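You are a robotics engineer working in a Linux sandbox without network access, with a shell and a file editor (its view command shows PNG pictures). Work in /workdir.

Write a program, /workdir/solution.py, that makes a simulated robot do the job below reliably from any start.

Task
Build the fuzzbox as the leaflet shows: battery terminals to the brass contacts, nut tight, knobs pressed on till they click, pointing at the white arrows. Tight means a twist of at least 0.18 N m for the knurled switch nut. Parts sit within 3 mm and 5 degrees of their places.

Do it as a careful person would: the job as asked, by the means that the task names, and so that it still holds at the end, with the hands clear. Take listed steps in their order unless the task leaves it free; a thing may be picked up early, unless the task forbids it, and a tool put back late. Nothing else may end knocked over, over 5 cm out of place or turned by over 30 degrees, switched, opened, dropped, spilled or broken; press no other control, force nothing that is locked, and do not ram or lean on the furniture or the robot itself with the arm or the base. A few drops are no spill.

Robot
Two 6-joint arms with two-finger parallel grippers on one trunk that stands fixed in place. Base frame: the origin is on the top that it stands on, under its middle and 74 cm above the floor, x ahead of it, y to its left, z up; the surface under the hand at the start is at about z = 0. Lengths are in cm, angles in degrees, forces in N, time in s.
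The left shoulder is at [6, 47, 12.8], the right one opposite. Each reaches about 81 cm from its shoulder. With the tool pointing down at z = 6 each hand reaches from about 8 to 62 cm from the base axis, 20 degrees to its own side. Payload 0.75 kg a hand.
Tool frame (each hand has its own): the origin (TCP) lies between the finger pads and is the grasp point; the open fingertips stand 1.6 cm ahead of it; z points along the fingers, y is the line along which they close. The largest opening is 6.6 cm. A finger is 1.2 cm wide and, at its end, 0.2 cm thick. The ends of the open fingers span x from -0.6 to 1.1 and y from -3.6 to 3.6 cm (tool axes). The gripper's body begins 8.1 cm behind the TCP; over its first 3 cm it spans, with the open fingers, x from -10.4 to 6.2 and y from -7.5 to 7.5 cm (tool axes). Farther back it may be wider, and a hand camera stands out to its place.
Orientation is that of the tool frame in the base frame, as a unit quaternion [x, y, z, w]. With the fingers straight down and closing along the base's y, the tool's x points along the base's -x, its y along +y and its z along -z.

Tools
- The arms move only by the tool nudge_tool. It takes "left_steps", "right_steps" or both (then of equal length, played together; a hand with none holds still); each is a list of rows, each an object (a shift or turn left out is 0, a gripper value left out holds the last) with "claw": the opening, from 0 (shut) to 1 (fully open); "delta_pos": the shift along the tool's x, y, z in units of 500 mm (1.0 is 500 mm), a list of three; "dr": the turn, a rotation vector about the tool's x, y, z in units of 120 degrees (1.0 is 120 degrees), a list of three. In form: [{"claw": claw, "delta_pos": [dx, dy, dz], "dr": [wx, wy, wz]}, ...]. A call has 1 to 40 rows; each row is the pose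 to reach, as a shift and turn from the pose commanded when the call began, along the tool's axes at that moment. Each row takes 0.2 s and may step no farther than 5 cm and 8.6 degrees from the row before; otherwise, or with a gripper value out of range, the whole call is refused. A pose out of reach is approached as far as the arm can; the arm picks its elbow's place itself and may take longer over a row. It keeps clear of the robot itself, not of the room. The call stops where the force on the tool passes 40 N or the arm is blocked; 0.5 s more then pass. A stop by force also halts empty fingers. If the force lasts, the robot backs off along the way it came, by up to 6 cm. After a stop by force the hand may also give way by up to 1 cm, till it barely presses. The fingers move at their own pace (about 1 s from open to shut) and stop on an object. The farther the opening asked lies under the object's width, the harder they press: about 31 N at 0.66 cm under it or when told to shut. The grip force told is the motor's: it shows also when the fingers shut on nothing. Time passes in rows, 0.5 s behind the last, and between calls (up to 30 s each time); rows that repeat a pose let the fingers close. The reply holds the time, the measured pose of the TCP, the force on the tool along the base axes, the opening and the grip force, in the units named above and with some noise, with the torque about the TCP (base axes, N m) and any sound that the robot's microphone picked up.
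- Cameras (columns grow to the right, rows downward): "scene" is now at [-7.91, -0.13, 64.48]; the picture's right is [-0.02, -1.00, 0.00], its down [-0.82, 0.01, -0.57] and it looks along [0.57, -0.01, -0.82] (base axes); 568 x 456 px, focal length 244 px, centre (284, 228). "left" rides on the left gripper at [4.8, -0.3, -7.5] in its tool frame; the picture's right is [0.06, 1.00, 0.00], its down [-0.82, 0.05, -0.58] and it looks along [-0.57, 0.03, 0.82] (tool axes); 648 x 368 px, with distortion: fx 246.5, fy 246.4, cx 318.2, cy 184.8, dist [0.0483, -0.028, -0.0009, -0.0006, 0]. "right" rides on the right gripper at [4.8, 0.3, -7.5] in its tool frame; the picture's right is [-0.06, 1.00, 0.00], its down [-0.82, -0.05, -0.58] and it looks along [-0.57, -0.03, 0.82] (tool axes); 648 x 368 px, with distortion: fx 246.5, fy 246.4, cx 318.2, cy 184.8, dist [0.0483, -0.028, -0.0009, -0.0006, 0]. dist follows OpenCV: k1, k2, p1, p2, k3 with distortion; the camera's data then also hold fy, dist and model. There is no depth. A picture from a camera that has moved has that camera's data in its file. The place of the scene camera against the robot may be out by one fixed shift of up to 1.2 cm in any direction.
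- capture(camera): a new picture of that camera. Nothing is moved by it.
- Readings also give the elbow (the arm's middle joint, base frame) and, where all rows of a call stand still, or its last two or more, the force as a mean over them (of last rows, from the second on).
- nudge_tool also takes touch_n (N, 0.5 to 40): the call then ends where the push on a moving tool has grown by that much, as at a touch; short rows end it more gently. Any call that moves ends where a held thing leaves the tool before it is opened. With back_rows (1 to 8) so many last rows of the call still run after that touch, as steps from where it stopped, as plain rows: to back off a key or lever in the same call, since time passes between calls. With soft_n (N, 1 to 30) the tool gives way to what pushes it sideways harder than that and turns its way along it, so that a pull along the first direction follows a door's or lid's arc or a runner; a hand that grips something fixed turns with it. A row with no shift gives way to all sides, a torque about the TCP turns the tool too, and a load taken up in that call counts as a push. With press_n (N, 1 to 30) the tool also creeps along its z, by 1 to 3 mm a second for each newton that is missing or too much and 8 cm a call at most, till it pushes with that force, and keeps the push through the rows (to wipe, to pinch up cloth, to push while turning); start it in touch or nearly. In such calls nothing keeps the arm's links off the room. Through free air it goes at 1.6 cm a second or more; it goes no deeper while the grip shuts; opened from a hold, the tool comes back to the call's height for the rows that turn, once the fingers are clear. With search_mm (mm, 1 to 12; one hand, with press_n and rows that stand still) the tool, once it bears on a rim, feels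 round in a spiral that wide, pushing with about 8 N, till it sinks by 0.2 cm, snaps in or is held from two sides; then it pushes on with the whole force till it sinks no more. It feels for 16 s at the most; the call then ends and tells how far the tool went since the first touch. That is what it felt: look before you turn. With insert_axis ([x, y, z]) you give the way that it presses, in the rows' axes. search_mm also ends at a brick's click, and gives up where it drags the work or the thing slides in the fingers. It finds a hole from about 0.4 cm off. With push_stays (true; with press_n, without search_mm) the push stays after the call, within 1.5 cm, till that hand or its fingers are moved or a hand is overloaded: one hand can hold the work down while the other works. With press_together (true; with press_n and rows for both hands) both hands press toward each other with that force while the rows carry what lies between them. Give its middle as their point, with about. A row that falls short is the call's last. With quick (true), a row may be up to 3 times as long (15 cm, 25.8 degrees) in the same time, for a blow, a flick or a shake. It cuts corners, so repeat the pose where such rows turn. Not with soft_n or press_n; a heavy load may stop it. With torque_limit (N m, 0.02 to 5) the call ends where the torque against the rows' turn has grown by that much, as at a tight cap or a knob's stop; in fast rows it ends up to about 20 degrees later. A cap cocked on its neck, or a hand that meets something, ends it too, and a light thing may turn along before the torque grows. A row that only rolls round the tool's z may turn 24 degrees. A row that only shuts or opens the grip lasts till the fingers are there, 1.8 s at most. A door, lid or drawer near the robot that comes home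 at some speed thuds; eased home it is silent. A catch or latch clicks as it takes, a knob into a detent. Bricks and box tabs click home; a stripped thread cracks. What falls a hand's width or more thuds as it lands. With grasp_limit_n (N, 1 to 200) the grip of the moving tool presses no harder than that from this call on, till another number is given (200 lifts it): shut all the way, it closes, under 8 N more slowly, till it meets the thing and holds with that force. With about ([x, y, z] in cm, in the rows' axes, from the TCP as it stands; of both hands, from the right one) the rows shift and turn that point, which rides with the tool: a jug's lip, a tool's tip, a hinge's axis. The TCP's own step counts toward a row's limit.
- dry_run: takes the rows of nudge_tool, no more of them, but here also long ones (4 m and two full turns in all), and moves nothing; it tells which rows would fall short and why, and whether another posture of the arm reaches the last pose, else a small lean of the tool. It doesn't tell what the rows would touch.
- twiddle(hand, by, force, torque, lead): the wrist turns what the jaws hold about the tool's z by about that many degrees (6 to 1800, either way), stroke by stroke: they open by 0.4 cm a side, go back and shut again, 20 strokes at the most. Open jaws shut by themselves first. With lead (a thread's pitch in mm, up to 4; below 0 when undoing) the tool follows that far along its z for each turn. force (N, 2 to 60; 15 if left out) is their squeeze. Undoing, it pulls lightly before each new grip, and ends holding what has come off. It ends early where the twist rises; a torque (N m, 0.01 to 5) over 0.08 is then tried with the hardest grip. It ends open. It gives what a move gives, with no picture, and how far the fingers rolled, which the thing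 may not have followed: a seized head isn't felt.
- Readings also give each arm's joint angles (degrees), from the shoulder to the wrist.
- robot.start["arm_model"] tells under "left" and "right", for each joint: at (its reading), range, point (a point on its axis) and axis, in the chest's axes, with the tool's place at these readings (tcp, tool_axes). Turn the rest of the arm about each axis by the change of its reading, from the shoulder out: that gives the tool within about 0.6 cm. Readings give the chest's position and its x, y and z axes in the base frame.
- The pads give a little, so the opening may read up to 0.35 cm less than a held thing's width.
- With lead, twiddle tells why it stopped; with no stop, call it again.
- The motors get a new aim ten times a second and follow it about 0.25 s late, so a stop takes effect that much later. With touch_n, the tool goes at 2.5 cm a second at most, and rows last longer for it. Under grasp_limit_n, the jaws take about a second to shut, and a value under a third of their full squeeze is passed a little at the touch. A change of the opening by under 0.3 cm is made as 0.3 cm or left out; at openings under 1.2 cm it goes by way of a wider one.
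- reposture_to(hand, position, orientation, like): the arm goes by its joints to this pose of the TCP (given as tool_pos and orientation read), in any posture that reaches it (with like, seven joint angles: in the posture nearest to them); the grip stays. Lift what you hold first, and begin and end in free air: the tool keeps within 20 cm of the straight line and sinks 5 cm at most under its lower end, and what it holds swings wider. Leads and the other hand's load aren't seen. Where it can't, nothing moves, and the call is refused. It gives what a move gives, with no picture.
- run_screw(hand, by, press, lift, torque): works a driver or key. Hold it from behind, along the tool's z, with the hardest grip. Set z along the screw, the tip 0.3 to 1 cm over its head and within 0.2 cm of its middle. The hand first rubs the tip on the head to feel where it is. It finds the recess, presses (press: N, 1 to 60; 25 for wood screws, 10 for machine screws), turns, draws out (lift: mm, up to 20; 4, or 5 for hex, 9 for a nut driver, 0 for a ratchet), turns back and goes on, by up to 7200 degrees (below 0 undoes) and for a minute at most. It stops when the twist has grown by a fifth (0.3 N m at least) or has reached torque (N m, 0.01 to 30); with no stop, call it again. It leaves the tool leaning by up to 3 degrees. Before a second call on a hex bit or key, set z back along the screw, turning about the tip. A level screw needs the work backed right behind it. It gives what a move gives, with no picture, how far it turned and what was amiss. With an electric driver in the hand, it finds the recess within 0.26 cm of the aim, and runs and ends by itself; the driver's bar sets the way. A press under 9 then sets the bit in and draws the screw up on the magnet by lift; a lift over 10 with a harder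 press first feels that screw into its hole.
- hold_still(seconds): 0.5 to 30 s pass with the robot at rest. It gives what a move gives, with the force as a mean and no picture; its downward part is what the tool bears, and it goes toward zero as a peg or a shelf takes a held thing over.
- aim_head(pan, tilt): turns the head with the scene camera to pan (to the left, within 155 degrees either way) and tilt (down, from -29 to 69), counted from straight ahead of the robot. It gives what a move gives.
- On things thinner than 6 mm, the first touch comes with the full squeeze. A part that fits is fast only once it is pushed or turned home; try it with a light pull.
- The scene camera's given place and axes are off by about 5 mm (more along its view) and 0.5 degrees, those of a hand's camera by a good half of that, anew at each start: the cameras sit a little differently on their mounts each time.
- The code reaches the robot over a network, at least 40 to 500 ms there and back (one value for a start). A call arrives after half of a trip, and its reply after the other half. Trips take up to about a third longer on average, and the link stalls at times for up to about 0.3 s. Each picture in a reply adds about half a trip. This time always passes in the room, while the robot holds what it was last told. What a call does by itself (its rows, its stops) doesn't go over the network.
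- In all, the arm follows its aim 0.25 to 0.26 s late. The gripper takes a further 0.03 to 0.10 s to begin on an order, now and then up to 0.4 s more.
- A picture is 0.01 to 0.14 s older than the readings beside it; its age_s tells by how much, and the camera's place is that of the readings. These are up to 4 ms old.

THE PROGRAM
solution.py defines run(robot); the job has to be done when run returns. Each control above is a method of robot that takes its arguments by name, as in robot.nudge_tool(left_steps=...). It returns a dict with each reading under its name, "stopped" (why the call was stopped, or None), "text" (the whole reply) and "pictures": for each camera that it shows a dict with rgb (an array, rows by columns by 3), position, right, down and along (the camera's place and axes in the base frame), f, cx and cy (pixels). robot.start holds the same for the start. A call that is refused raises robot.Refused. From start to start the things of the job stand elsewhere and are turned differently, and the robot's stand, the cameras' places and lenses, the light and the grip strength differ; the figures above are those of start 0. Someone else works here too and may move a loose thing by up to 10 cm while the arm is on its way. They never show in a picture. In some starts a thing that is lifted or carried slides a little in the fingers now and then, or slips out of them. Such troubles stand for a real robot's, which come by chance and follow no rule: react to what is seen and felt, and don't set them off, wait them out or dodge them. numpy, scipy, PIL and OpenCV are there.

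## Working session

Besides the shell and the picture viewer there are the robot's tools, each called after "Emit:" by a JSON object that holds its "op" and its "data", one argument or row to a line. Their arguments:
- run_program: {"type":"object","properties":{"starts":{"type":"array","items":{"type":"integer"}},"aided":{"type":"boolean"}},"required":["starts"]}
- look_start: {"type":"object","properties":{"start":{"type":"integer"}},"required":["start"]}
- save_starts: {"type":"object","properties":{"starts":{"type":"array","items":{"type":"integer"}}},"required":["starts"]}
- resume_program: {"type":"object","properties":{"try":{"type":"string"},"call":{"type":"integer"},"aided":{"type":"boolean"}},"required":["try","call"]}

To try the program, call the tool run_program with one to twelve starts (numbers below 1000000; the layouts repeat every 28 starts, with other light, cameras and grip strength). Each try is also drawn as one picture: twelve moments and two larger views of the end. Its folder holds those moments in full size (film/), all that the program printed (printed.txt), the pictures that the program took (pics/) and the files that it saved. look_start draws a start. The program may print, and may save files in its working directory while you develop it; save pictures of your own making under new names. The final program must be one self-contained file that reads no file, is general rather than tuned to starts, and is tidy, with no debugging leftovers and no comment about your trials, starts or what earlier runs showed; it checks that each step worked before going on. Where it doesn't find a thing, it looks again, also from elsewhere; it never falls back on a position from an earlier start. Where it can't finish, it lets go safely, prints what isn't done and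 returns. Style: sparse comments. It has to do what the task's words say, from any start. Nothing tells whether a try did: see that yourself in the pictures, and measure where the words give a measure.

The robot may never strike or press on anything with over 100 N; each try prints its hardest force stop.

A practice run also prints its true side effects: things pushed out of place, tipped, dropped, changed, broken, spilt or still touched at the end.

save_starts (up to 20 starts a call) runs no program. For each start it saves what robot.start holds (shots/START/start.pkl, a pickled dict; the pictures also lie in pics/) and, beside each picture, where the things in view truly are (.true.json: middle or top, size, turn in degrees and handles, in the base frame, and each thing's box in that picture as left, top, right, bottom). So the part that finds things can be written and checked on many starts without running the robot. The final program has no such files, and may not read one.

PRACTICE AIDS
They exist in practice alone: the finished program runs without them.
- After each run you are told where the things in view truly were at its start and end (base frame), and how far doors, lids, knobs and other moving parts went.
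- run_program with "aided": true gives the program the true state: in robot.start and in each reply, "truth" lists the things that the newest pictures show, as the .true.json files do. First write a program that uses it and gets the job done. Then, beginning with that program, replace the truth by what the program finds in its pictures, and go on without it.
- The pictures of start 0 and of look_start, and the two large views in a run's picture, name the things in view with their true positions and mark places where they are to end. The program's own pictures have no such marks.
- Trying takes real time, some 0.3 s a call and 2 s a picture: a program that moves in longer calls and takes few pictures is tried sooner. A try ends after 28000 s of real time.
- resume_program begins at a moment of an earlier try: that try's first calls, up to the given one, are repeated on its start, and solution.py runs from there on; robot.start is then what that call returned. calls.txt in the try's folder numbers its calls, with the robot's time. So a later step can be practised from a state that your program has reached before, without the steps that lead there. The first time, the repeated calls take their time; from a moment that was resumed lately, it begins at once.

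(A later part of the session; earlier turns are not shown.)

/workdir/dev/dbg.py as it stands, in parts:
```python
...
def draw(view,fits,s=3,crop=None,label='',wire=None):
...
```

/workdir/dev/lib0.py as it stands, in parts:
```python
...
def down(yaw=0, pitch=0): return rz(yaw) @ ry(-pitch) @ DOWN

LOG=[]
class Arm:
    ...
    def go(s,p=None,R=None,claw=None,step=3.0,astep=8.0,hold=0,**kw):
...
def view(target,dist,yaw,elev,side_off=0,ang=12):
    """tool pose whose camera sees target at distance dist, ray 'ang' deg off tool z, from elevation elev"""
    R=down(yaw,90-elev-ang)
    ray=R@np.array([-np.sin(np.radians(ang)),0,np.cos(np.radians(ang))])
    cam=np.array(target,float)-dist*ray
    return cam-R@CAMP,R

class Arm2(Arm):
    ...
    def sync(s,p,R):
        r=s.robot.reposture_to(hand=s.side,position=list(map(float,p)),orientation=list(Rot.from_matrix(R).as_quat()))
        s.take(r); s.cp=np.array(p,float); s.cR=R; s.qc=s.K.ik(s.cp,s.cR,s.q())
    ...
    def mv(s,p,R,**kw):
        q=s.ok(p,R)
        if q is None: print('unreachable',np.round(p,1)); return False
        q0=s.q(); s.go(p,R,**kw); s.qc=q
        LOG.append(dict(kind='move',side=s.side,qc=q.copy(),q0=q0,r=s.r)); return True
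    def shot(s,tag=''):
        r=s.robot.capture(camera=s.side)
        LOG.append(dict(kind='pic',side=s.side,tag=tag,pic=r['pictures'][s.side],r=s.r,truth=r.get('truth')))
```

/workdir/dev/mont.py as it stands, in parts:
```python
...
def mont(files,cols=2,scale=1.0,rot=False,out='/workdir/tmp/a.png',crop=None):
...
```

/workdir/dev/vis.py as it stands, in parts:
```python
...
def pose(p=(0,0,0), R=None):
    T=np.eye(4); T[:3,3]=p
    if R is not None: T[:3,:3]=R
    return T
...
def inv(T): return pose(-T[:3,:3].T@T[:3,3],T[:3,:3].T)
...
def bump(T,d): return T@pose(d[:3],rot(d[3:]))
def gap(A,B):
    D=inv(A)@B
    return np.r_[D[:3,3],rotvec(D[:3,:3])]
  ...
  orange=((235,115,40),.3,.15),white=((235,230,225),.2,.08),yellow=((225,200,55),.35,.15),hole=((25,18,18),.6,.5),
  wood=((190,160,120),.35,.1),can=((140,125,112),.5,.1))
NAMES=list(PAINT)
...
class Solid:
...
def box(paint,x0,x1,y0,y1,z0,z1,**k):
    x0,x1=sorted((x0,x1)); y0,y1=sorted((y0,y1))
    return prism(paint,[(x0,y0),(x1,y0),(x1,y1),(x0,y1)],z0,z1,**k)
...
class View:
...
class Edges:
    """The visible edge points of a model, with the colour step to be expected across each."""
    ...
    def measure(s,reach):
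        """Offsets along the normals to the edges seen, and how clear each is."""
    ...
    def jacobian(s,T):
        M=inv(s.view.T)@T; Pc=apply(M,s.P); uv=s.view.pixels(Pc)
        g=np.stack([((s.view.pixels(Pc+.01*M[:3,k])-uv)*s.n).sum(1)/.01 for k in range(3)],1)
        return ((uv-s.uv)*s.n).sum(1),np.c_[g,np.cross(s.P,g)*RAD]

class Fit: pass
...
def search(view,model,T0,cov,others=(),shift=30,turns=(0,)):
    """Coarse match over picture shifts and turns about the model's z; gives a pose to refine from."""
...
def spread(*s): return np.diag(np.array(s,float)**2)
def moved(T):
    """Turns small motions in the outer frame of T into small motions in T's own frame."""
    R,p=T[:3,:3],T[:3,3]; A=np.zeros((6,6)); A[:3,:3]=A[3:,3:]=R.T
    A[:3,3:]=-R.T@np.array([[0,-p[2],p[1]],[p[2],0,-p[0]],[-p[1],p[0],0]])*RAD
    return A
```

View /workdir/tmp/a.png

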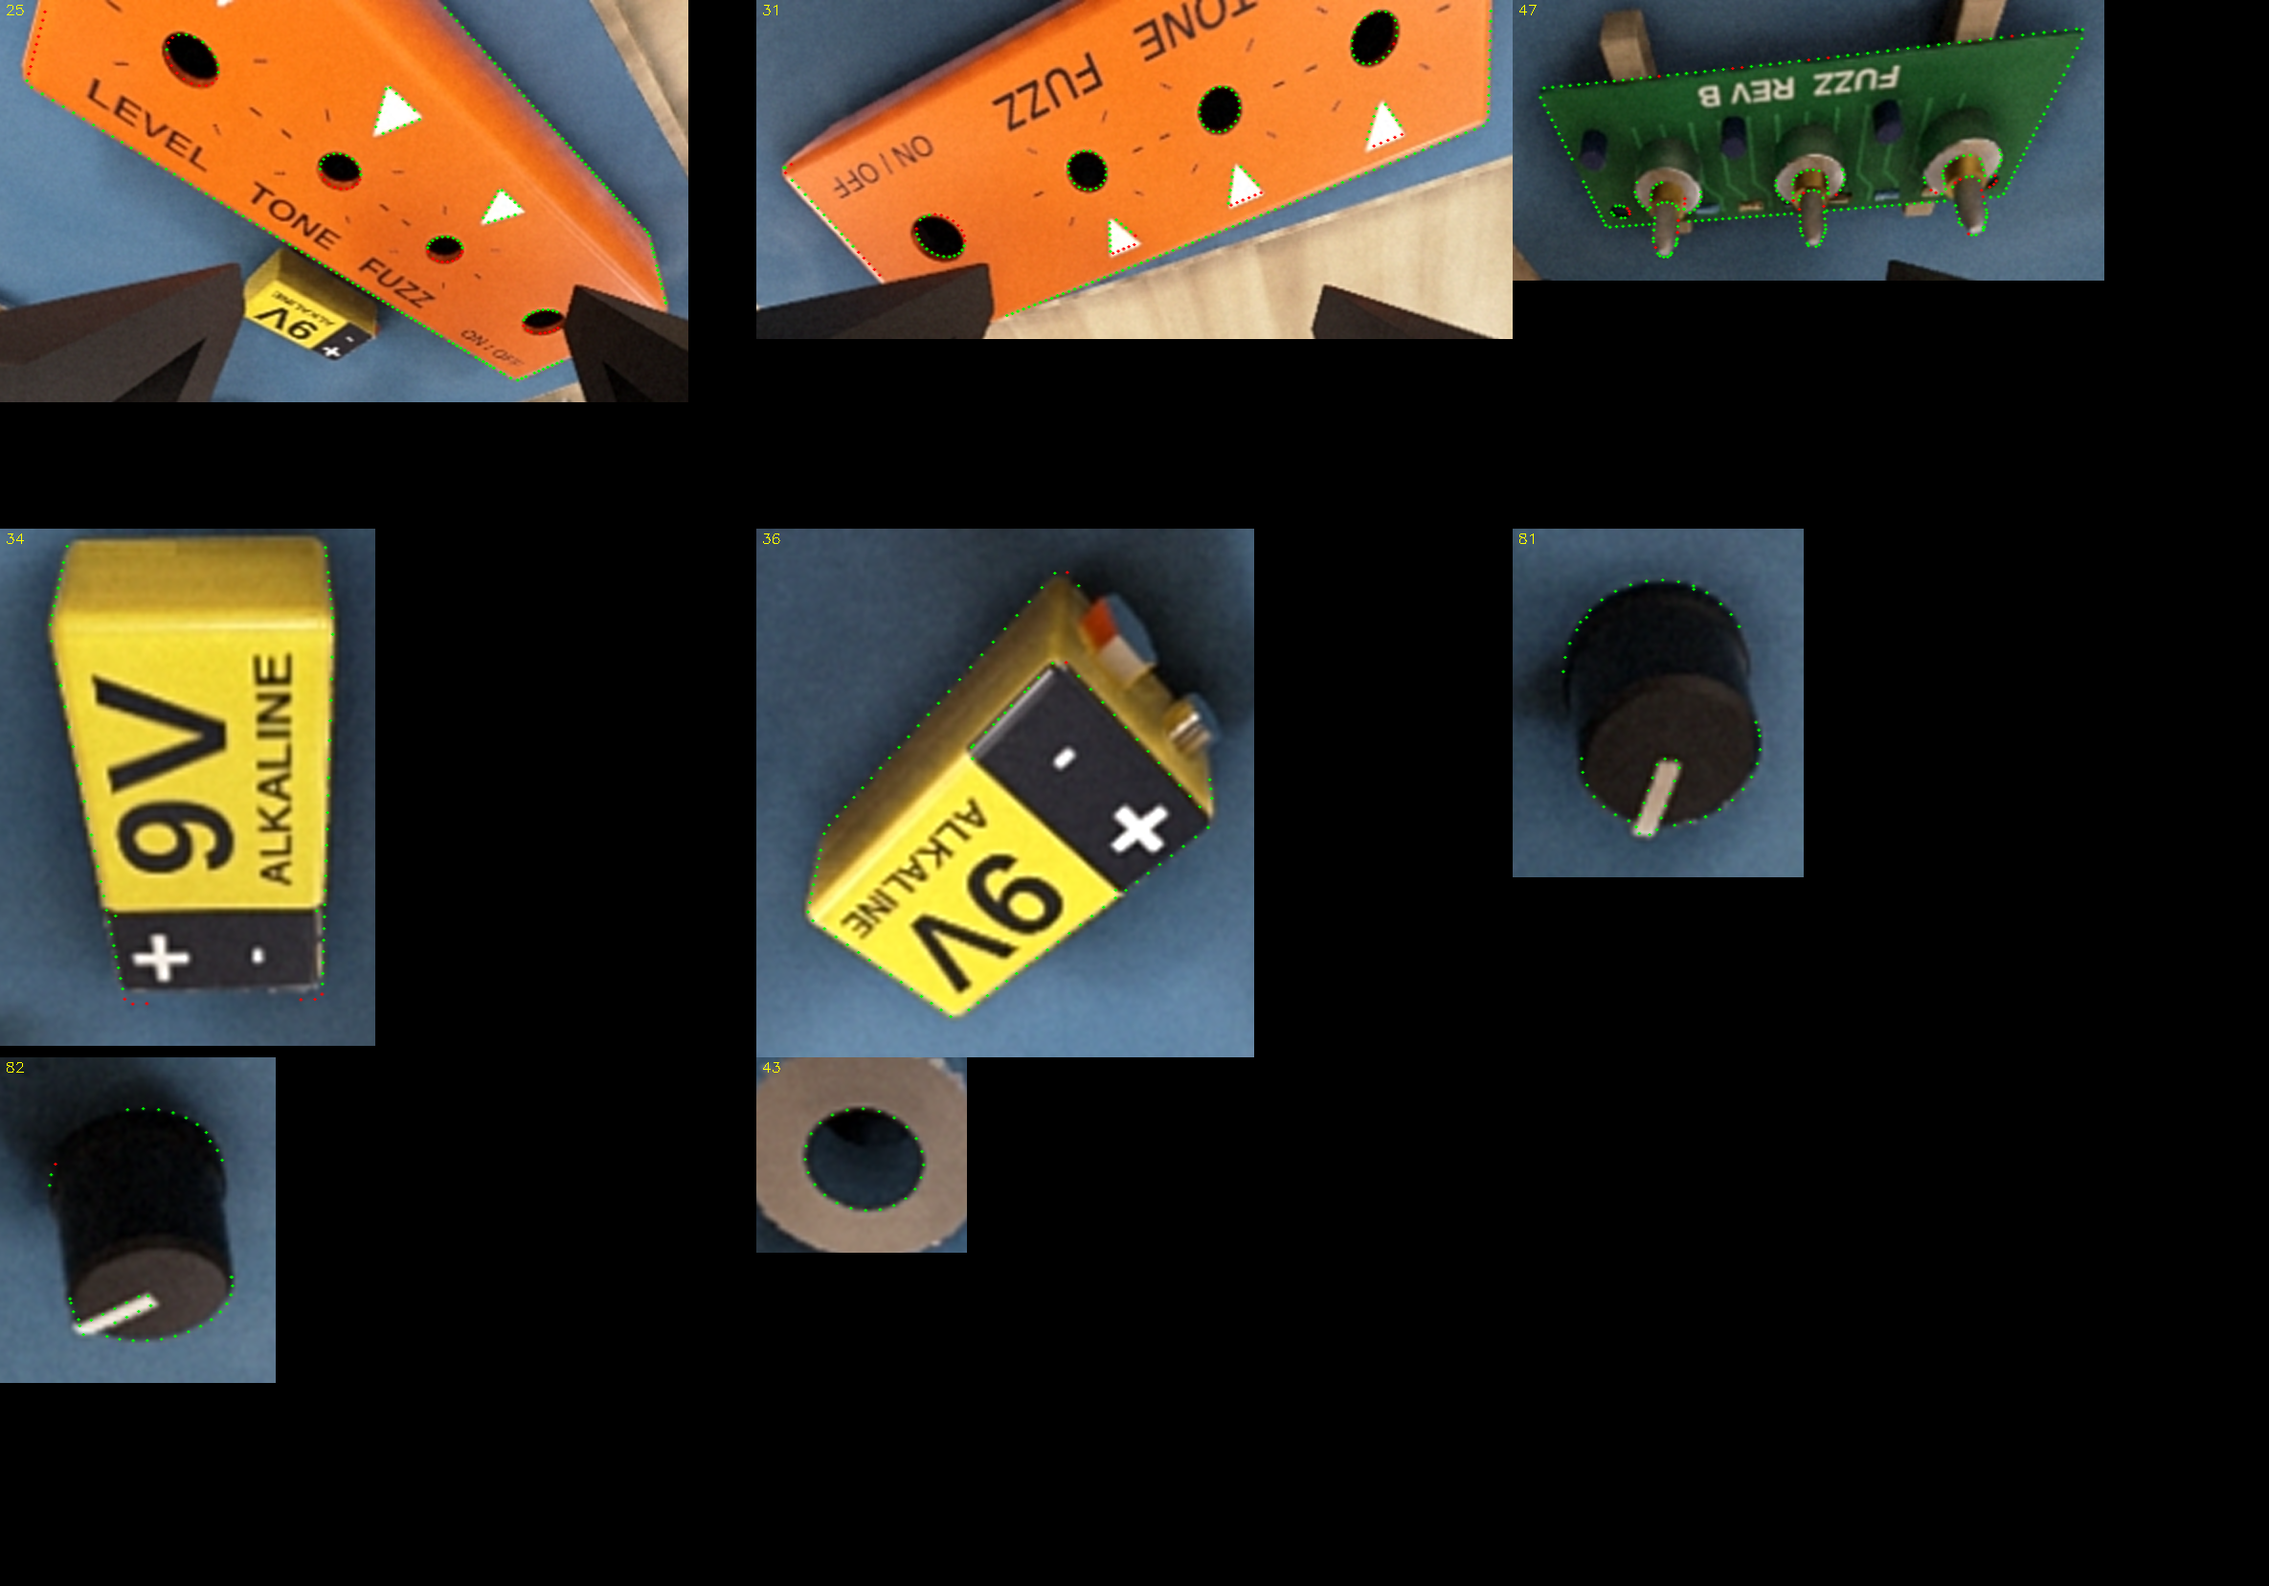

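```bash
cd /workdir
cat dev/lib0.py | sed 's/^        print(s.side,.*$/        if r["stopped"] or np.linalg.norm(s.p-p)>4: print("!!",r["stopped"],p,s.p)/' > solution.py; cat >> solution.py <<'EOF'

def run(robot):
    L=Arm2(robot,'left'); R=Arm2(robot,'right')
    R.sync([30,-30,25],down(0)); L.sync([30,25,25],down(0))
    for A,p in ((L,[16,30,6]),(R,[14,-14,6])):
        home=A.cp.copy()
        A.mv([p[0],p[1],20],down(0,-15)); A.mv(p,down(0,-25))
        for c in (1,.75,.5,.3,0,1):
            A.go(claw=c,hold=5); A.shot('open %.2f'%A.w)
        A.mv([p[0],p[1],20],down(0,0)); A.mv(home,down(0))
    for yaw in (0,-90,-170):
        L.mv([30,10,12],down(yaw))
        p,Rm=view([30,10,18],26,90,5,ang=20); R.mv(p,Rm); R.shot('gripper %d'%yaw)
    R.mv([30,-30,25],down(0))
    L.mv([30,25,25],down(-90));L.mv([30,25,25],down(0))
    for p in ([30,4,24],[26,0,20],[34,-8,20]):
        R.mv(p,down(0)); R.shot('over')
    pickle.dump(LOG,open('log.pkl','wb'))
EOF
```

```text
(no output)
```

Emit:
{"op": "run_program", "data": {
  "starts": [3]
}}

```text
start 3: the program ran to its end; ended at 70 s after 51 calls; force stops 0; side effects: none; picture: runs/008_start3/film.png
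truly, at the start (base frame, cm): yellow pedal battery middle [34.8, 23.9, 2.0], turned -5.0 degrees; fuzz circuit board middle [26.5, -17.0, 3.6], turned -90.0 degrees; orange pedal cover middle [36.8, 31.0, 2.8], turned 7.0 degrees; knurled switch nut middle [42.3, 11.8, 1.7], turned 36.0 degrees; black pedal knob middle [43.3, -5.4, 2.0], turned -110.0 degrees; black pedal knob middle [38.3, -10.2, 2.0], turned 147.0 degrees; black pedal knob middle [41.5, -14.6, 2.0], turned 125.0 degrees; pedal base middle [27.5, 4.0, 4.1], turned -90.0 degrees; pedal parts board middle [34.0, 4.0, 1.1], turned -90.0 degrees; fuzzbox leaflet middle [58.5, 4.0, 13.3], turned -90.0 degrees; teal t-shirt middle [59.2, -34.8, 4.4], its own corners (two of the hem, then the upper outer ends) [[49.8, -35.6, 0.3], [60.2, -32.9, 0.2], [51.1, -47.6, 1.2], [52.3, -28.8, 0.1]], the middle of its top edge [70.2, -38.0, 0.5], 12% lying open
truly, at the end (base frame, cm): yellow pedal battery middle [34.8, 23.9, 2.0], turned -5.0 degrees; fuzz circuit board middle [26.5, -17.0, 3.6], turned -90.0 degrees; orange pedal cover middle [36.8, 31.0, 2.8], turned 7.0 degrees; knurled switch nut middle [42.3, 11.8, 1.7], turned 36.0 degrees; black pedal knob middle [43.3, -5.4, 2.0], turned -110.0 degrees; black pedal knob middle [38.3, -10.2, 2.0], turned 147.0 degrees; black pedal knob middle [41.5, -14.6, 2.0], turned 125.0 degrees; pedal base middle [27.5, 4.0, 4.1], turned -90.0 degrees; pedal parts board middle [34.0, 4.0, 1.1], turned -90.0 degrees; fuzzbox leaflet middle [58.5, 4.0, 13.3], turned -90.0 degrees; teal t-shirt middle [59.2, -34.8, 4.4], its own corners (two of the hem, then the upper outer ends) [[49.8, -35.6, 0.3], [60.2, -32.9, 0.2], [51.1, -47.6, 1.2], [52.3, -28.8, 0.1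]], the middle of its top edge [70.2, -38.0, 0.5], 12% lying open
unreachable [30  4 24]
```

```bash
cd /workdir; cat > tmp/v3.py <<'EOF'
import sys; sys.path.insert(0,'dev')
from dbg import *
P=[e for e in pickle.load(open(glob.glob('runs/008*/log.pkl')[0],'rb')) if e['kind']=='pic']
print([e['tag'] for e in P])
g=lambda im: (255*(im/255.)**.6).astype(np.uint8)
mont([g(P[i]['pic']['rgb'][...,::-1]) for i in (0,2,4)]+[g(P[i]['pic']['rgb'][::-1,::-1,::-1]) for i in (12,13,14)],3,1.0)
EOF
python3 tmp/v3.py
```

```text
['open 6.60', 'open 5.00', 'open 3.30', 'open 2.00', 'open 0.00', 'open 6.60', 'open 6.60', 'open 5.00', 'open 3.30', 'open 2.00', 'open 0.00', 'open 6.60', 'gripper 0', 'gripper -90', 'gripper -170', 'over', 'over', 'over']
```

View /workdir/tmp/a.png

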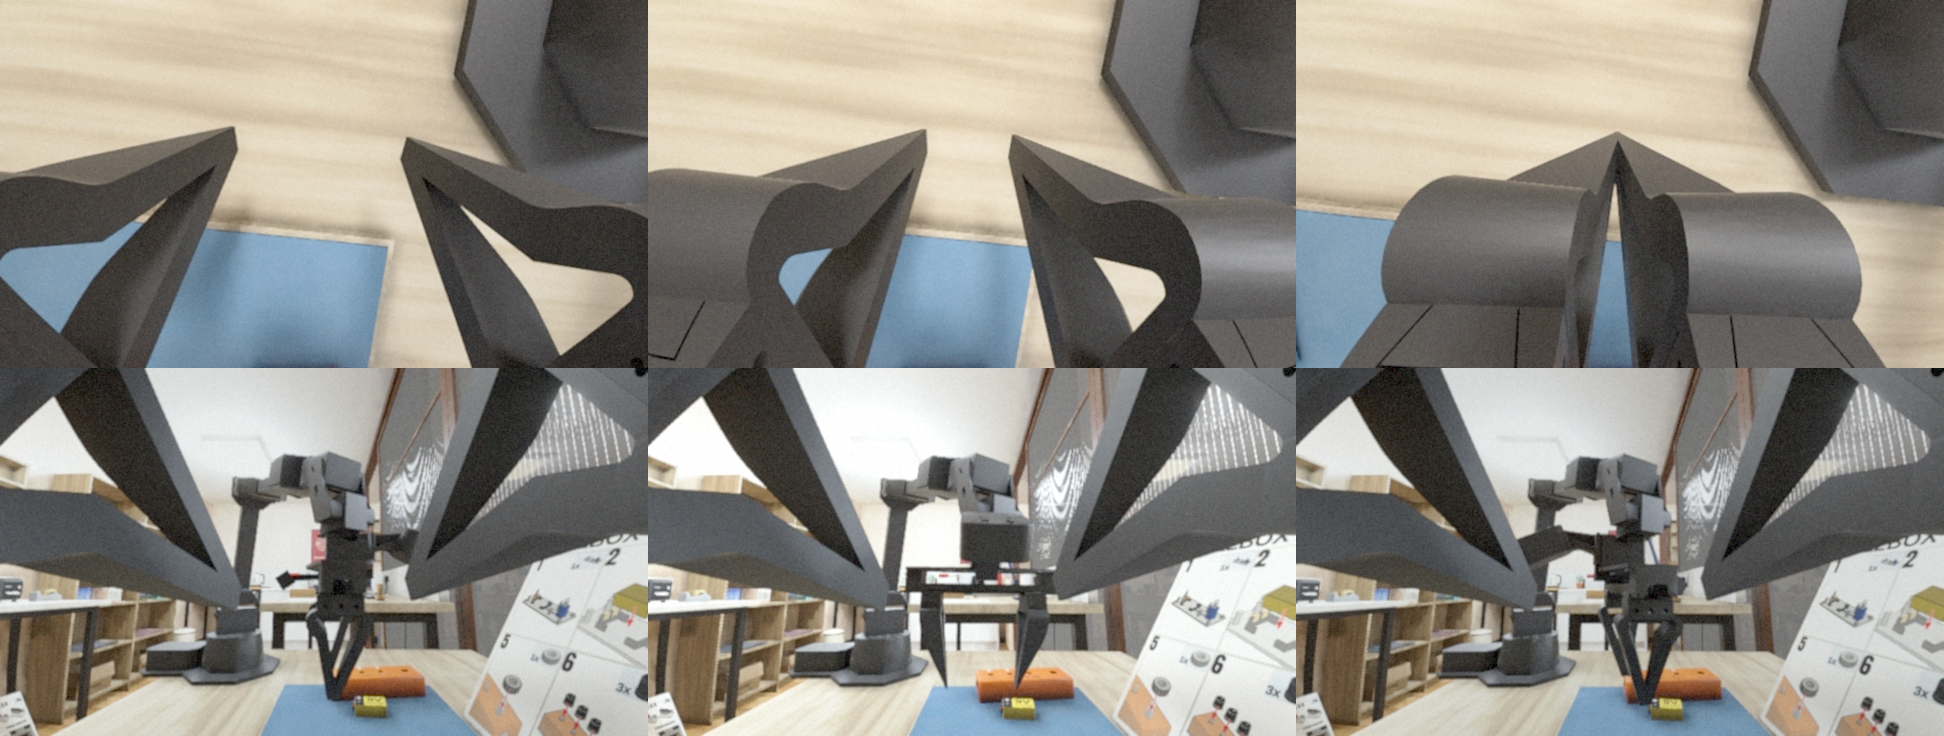

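```bash
cd /workdir; python3 - <<'EOF'
import re
s=open('dev/vis.py').read()
s=s.replace("can=((140,125,112),.5,.1))","can=((140,125,112),.5,.1),finger=((40,36,35),.35,2),light=((140,140,140),.4,2))")
open('dev/vis.py','w').write(s)
EOF
cat > tmp/f1.py <<'EOF'
import sys; sys.path.insert(0,'dev')
from dbg import *
MOUNT={s:pose([4.81,-.3*k,-7.5],Rot.from_matrix(np.array([[.0597*k,.9982,0],[-.8163,.0487*k,-.5756],[-.5746,.0345*k,.8177]]).T).as_matrix()) for s,k in (('left',1),('right',-1))}
def fingers(p,w):
    m=[box('light',-90,90,-90,90,30,31,edges=False)]
    for s in (1,-1):
        q=lambda x0,x1,y0,y1,z: [(x0,min(s*y0,s*y1),z),(x1,min(s*y0,s*y1),z),(x1,max(s*y0,s*y1),z),(x0,max(s*y0,s*y1),z)]
        m.append(Solid('finger',q(p['xc'],p['xd'],w/2+p['g'],w/2+p['t1'],-1.5),q(p['xa'],p['xb'],w/2+p['g0'],w/2+p['t0'],1.6)))
        m.append(box('none',-3,4,s*(w/2-.2),s*(w/2+3),-5,-1.4,edges=False))
    return m
par=dict(xa=-.6,xb=.6,xc=-1.3,xd=1.3,g=0.,g0=0.,t0=.1,t1=1.)
cams=[]
P=[e for e in pickle.load(open(glob.glob('runs/008*/log.pkl')[0],'rb')) if e['kind']=='pic']
for side,I in (('left',range(0,4)),('right',range(6,10))):
    cams.append(dict(side=side,T=np.eye(4),ims=[(View(P[i]['pic'],MOUNT[side]),P[i]['r'][side+'_gripper_width']) for i in I]))
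for s in range(28):
    d=pickle.load(open(f'shots/{s}/start.pkl','rb'))
    for side in ('left','right'): cams.append(dict(side=side,T=np.eye(4),ims=[(View(d['pictures'][side],MOUNT[side]),6.6)]))
cov=spread(.25,.25,.25,.3,.3,.3)
for c in cams:
    A=moved(inv(MOUNT[c['side']])); c['cov']=A@cov@A.T
    v,w=c['ims'][0]; c['T'],_=search(v,fingers(par,w),np.eye(4),c['cov'],(),16)
free=['xa','xb','xc','xd','g','g0','t1']
for it in range(8):
    H=np.eye(len(free))/.3**2; b=np.zeros(len(free)); st=[]; keep=[]
    for c in cams:
        pr=np.linalg.inv(c['cov']); A=pr.copy(); g=-pr@gap(np.eye(4),c['T']); B=np.zeros((6,len(free))); c['fits']=[]
        for v,w in c['ims']:
            m=fingers(par,w); E=Edges(v,m,c['T']); reach=[8,6,4,3,3,2.5,2.5,2.5][it]; off,good=E.measure(reach); _,J=E.jacobian(c['T'])
            pts=lambda m: np.vstack([s.P for s in m if s.edges]); P0=pts(m)
            G=np.array([((pts(fingers({**par,k:par[k]+1e-5},w))[E.idx]-P0[E.idx])*J[:,:3]).sum(1)/1e-5 for k in free]).T
            wt=good*np.maximum(1-(off/reach)**2,0)**2
            A+=J.T@(J*wt[:,None]); g+=J.T@(wt*off); B+=J.T@(G*wt[:,None]); H+=G.T@(G*wt[:,None]); b+=G.T@(wt*off)
            r=Fit(); r.T=c['T']; r.E=E; r.hit=good&(abs(off)<1); c['fits'].append(r); st.append(r.hit.mean())
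        H-=B.T@np.linalg.solve(A,B); b-=B.T@np.linalg.solve(A,g); keep.append((A,B,g))
    d=np.linalg.solve(H,b)
    for k,x in zip(free,d): par[k]+=x
    for c,(A,B,g) in zip(cams,keep): c['T']=bump(c['T'],np.linalg.solve(A,g-B@d))
    print(it,np.mean(st).round(2),{k:round(float(v),3) for k,v in par.items()})
E=np.array([gap(np.eye(4),c['T']) for c in cams]); print(E[0::2].mean(0),E[0::2].std(0),'\n',E[1::2].mean(0),E[1::2].std(0)); print('start3',E[0],E[8],E[1],E[9],'\nstart4',E[10],E[11])
mont([draw(c['ims'][k][0],[c['fits'][k]],2.5,crop=(130,100,510,260)) for c,k in ((cams[0],0),(cams[1],3),(cams[10],0),(cams[21],0))],2)
EOF
python3 tmp/f1.py
```

```text
0 0.34 {'xa': -0.124, 'xb': 0.852, 'xc': -1.267, 'xd': 1.462, 'g': 0.233, 'g0': -0.062, 't0': 0.1, 't1': 1.518}
1 0.79 {'xa': -0.144, 'xb': 0.846, 'xc': -1.304, 'xd': 1.466, 'g': 0.299, 'g0': -0.03, 't0': 0.1, 't1': 1.572}
2 0.89 {'xa': -0.142, 'xb': 0.85, 'xc': -1.295, 'xd': 1.49, 'g': 0.299, 'g0': -0.028, 't0': 0.1, 't1': 1.498}
3 0.9 {'xa': -0.137, 'xb': 0.855, 'xc': -1.287, 'xd': 1.521, 'g': 0.299, 'g0': -0.027, 't0': 0.1, 't1': 1.405}
4 0.91 {'xa': -0.135, 'xb': 0.858, 'xc': -1.275, 'xd': 1.546, 'g': 0.295, 'g0': -0.026, 't0': 0.1, 't1': 1.324}
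5 0.91 {'xa': -0.132, 'xb': 0.861, 'xc': -1.265, 'xd': 1.553, 'g': 0.293, 'g0': -0.026, 't0': 0.1, 't1': 1.311}
6 0.91 {'xa': -0.128, 'xb': 0.865, 'xc': -1.256, 'xd': 1.557, 'g': 0.292, 'g0': -0.025, 't0': 0.1, 't1': 1.311}
7 0.91 {'xa': -0.127, 'xb': 0.866, 'xc': -1.247, 'xd': 1.56, 'g': 0.289, 'g0': -0.025, 't0': 0.1, 't1': 1.31}
[ 0.01 -0.03  0.13 -0.01  0.02  0.12] [0.18 0.19 0.29 0.09 0.04 0.14] 
 [-0.    0.07  0.07 -0.03  0.01 -0.01] [0.21 0.16 0.25 0.1  0.05 0.19]
start3 [ 0.19  0.04 -0.23 -0.07  0.06  0.21] [ 0.18  0.04 -0.21 -0.12  0.03  0.13] [ 0.26  0.24 -0.29 -0.07  0.04 -0.05] [ 0.17  0.17 -0.05  0.03 -0.   -0.2 ] 
start4 [-0.08 -0.04  0.54 -0.09  0.04  0.24] [-0.38 -0.15  0.21 -0.   -0.07  0.01]
```

View /workdir/tmp/a.png

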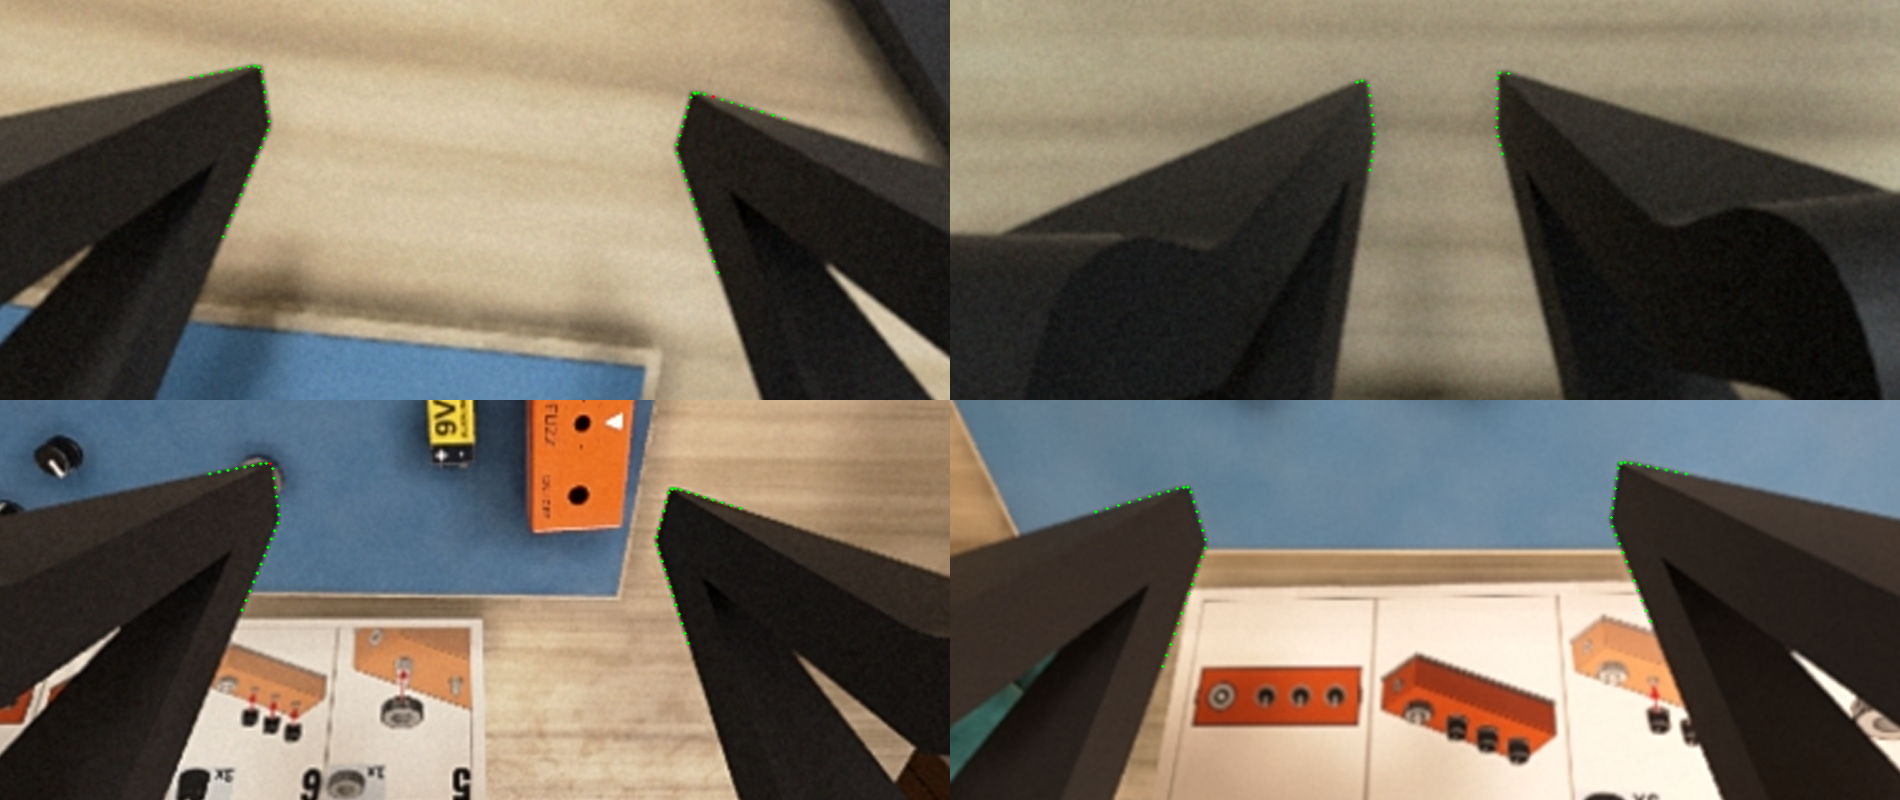

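```bash
cd /workdir && ls -la . dev tmp runs && wc -l dev/*.py
```

```text
.:
total 44
drwxr-xr-x  8 agent agent 4096 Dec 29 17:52 .
drwxr-xr-x 22 root  root  4096 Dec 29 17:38 ..
drwxr-xr-x  2 agent agent 4096 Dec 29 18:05 dev
drwxr-xr-x  2 agent agent 4096 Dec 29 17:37 pics
drwxr-xr-x  8 agent agent 4096 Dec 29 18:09 runs
drwxr-xr-x 30 agent agent 4096 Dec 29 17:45 shots
-rw-r--r--  1 agent agent 5065 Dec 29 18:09 solution.py
drwxr-xr-x  3 agent agent 4096 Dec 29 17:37 start0
drwxr-xr-x  2 agent agent 4096 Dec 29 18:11 tmp

dev:
total 40
drwxr-xr-x 2 agent agent  4096 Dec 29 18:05 .
drwxr-xr-x 8 agent agent  4096 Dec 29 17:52 ..
-rw-r--r-- 1 agent agent  1799 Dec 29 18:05 ba.py
-rw-r--r-- 1 agent agent  1897 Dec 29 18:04 dbg.py
-rw-r--r-- 1 agent agent  4367 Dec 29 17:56 lib0.py
-rw-r--r-- 1 agent agent  1323 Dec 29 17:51 mont.py
-rw-r--r-- 1 agent agent 11185 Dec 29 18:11 vis.py

runs:
total 32
drwxr-xr-x 8 agent agent 4096 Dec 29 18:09 .
drwxr-xr-x 8 agent agent 4096 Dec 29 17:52 ..
drwxr-xr-x 3 agent agent 4096 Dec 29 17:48 003_start4
drwxr-xr-x 4 agent agent 4096 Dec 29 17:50 004_start4
drwxr-xr-x 4 agent agent 4096 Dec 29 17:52 005_start4
drwxr-xr-x 4 agent agent 4096 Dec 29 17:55 006_start4
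drwxr-xr-x 4 agent agent 4096 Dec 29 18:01 007_start4
drwxr-xr-x 4 agent agent 4096 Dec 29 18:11 008_start3

tmp:
total 4012
drwxr-xr-x 2 agent agent    4096 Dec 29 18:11 .
drwxr-xr-x 8 agent agent    4096 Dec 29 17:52 ..
-rw-r--r-- 1 agent agent 1587178 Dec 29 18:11 a.png
-rw-r--r-- 1 agent agent     586 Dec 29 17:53 an1.py
-rw-r--r-- 1 agent agent 1941401 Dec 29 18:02 b.png
-rw-r--r-- 1 agent agent   21855 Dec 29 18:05 base_ba.pkl
-rw-r--r-- 1 agent agent   13730 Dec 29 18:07 cal4.pkl
-rw-r--r-- 1 agent agent    2936 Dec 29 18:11 f1.py
-rw-r--r-- 1 agent agent    1008 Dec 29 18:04 g1.py
-rw-r--r-- 1 agent agent    1722 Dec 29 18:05 g2.py
-rw-r--r-- 1 agent agent    1089 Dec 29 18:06 g3.py
-rw-r--r-- 1 agent agent    1109 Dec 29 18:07 g4.py
-rw-r--r-- 1 agent agent    3330 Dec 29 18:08 g5.py
-rw-r--r-- 1 agent agent    1739 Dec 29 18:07 k1.py
-rw-r--r-- 1 agent agent     882 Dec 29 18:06 k2.py
-rw-r--r-- 1 agent agent  477157 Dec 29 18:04 masks4.pkl
-rw-r--r-- 1 agent agent     667 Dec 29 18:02 v1.py
-rw-r--r-- 1 agent agent     160 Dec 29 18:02 v2.py
-rw-r--r-- 1 agent agent     350 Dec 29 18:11 v3.py
   30 dev/ba.py
   33 dev/dbg.py
   91 dev/lib0.py
   22 dev/mont.py
  202 dev/vis.py
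  378 total
```

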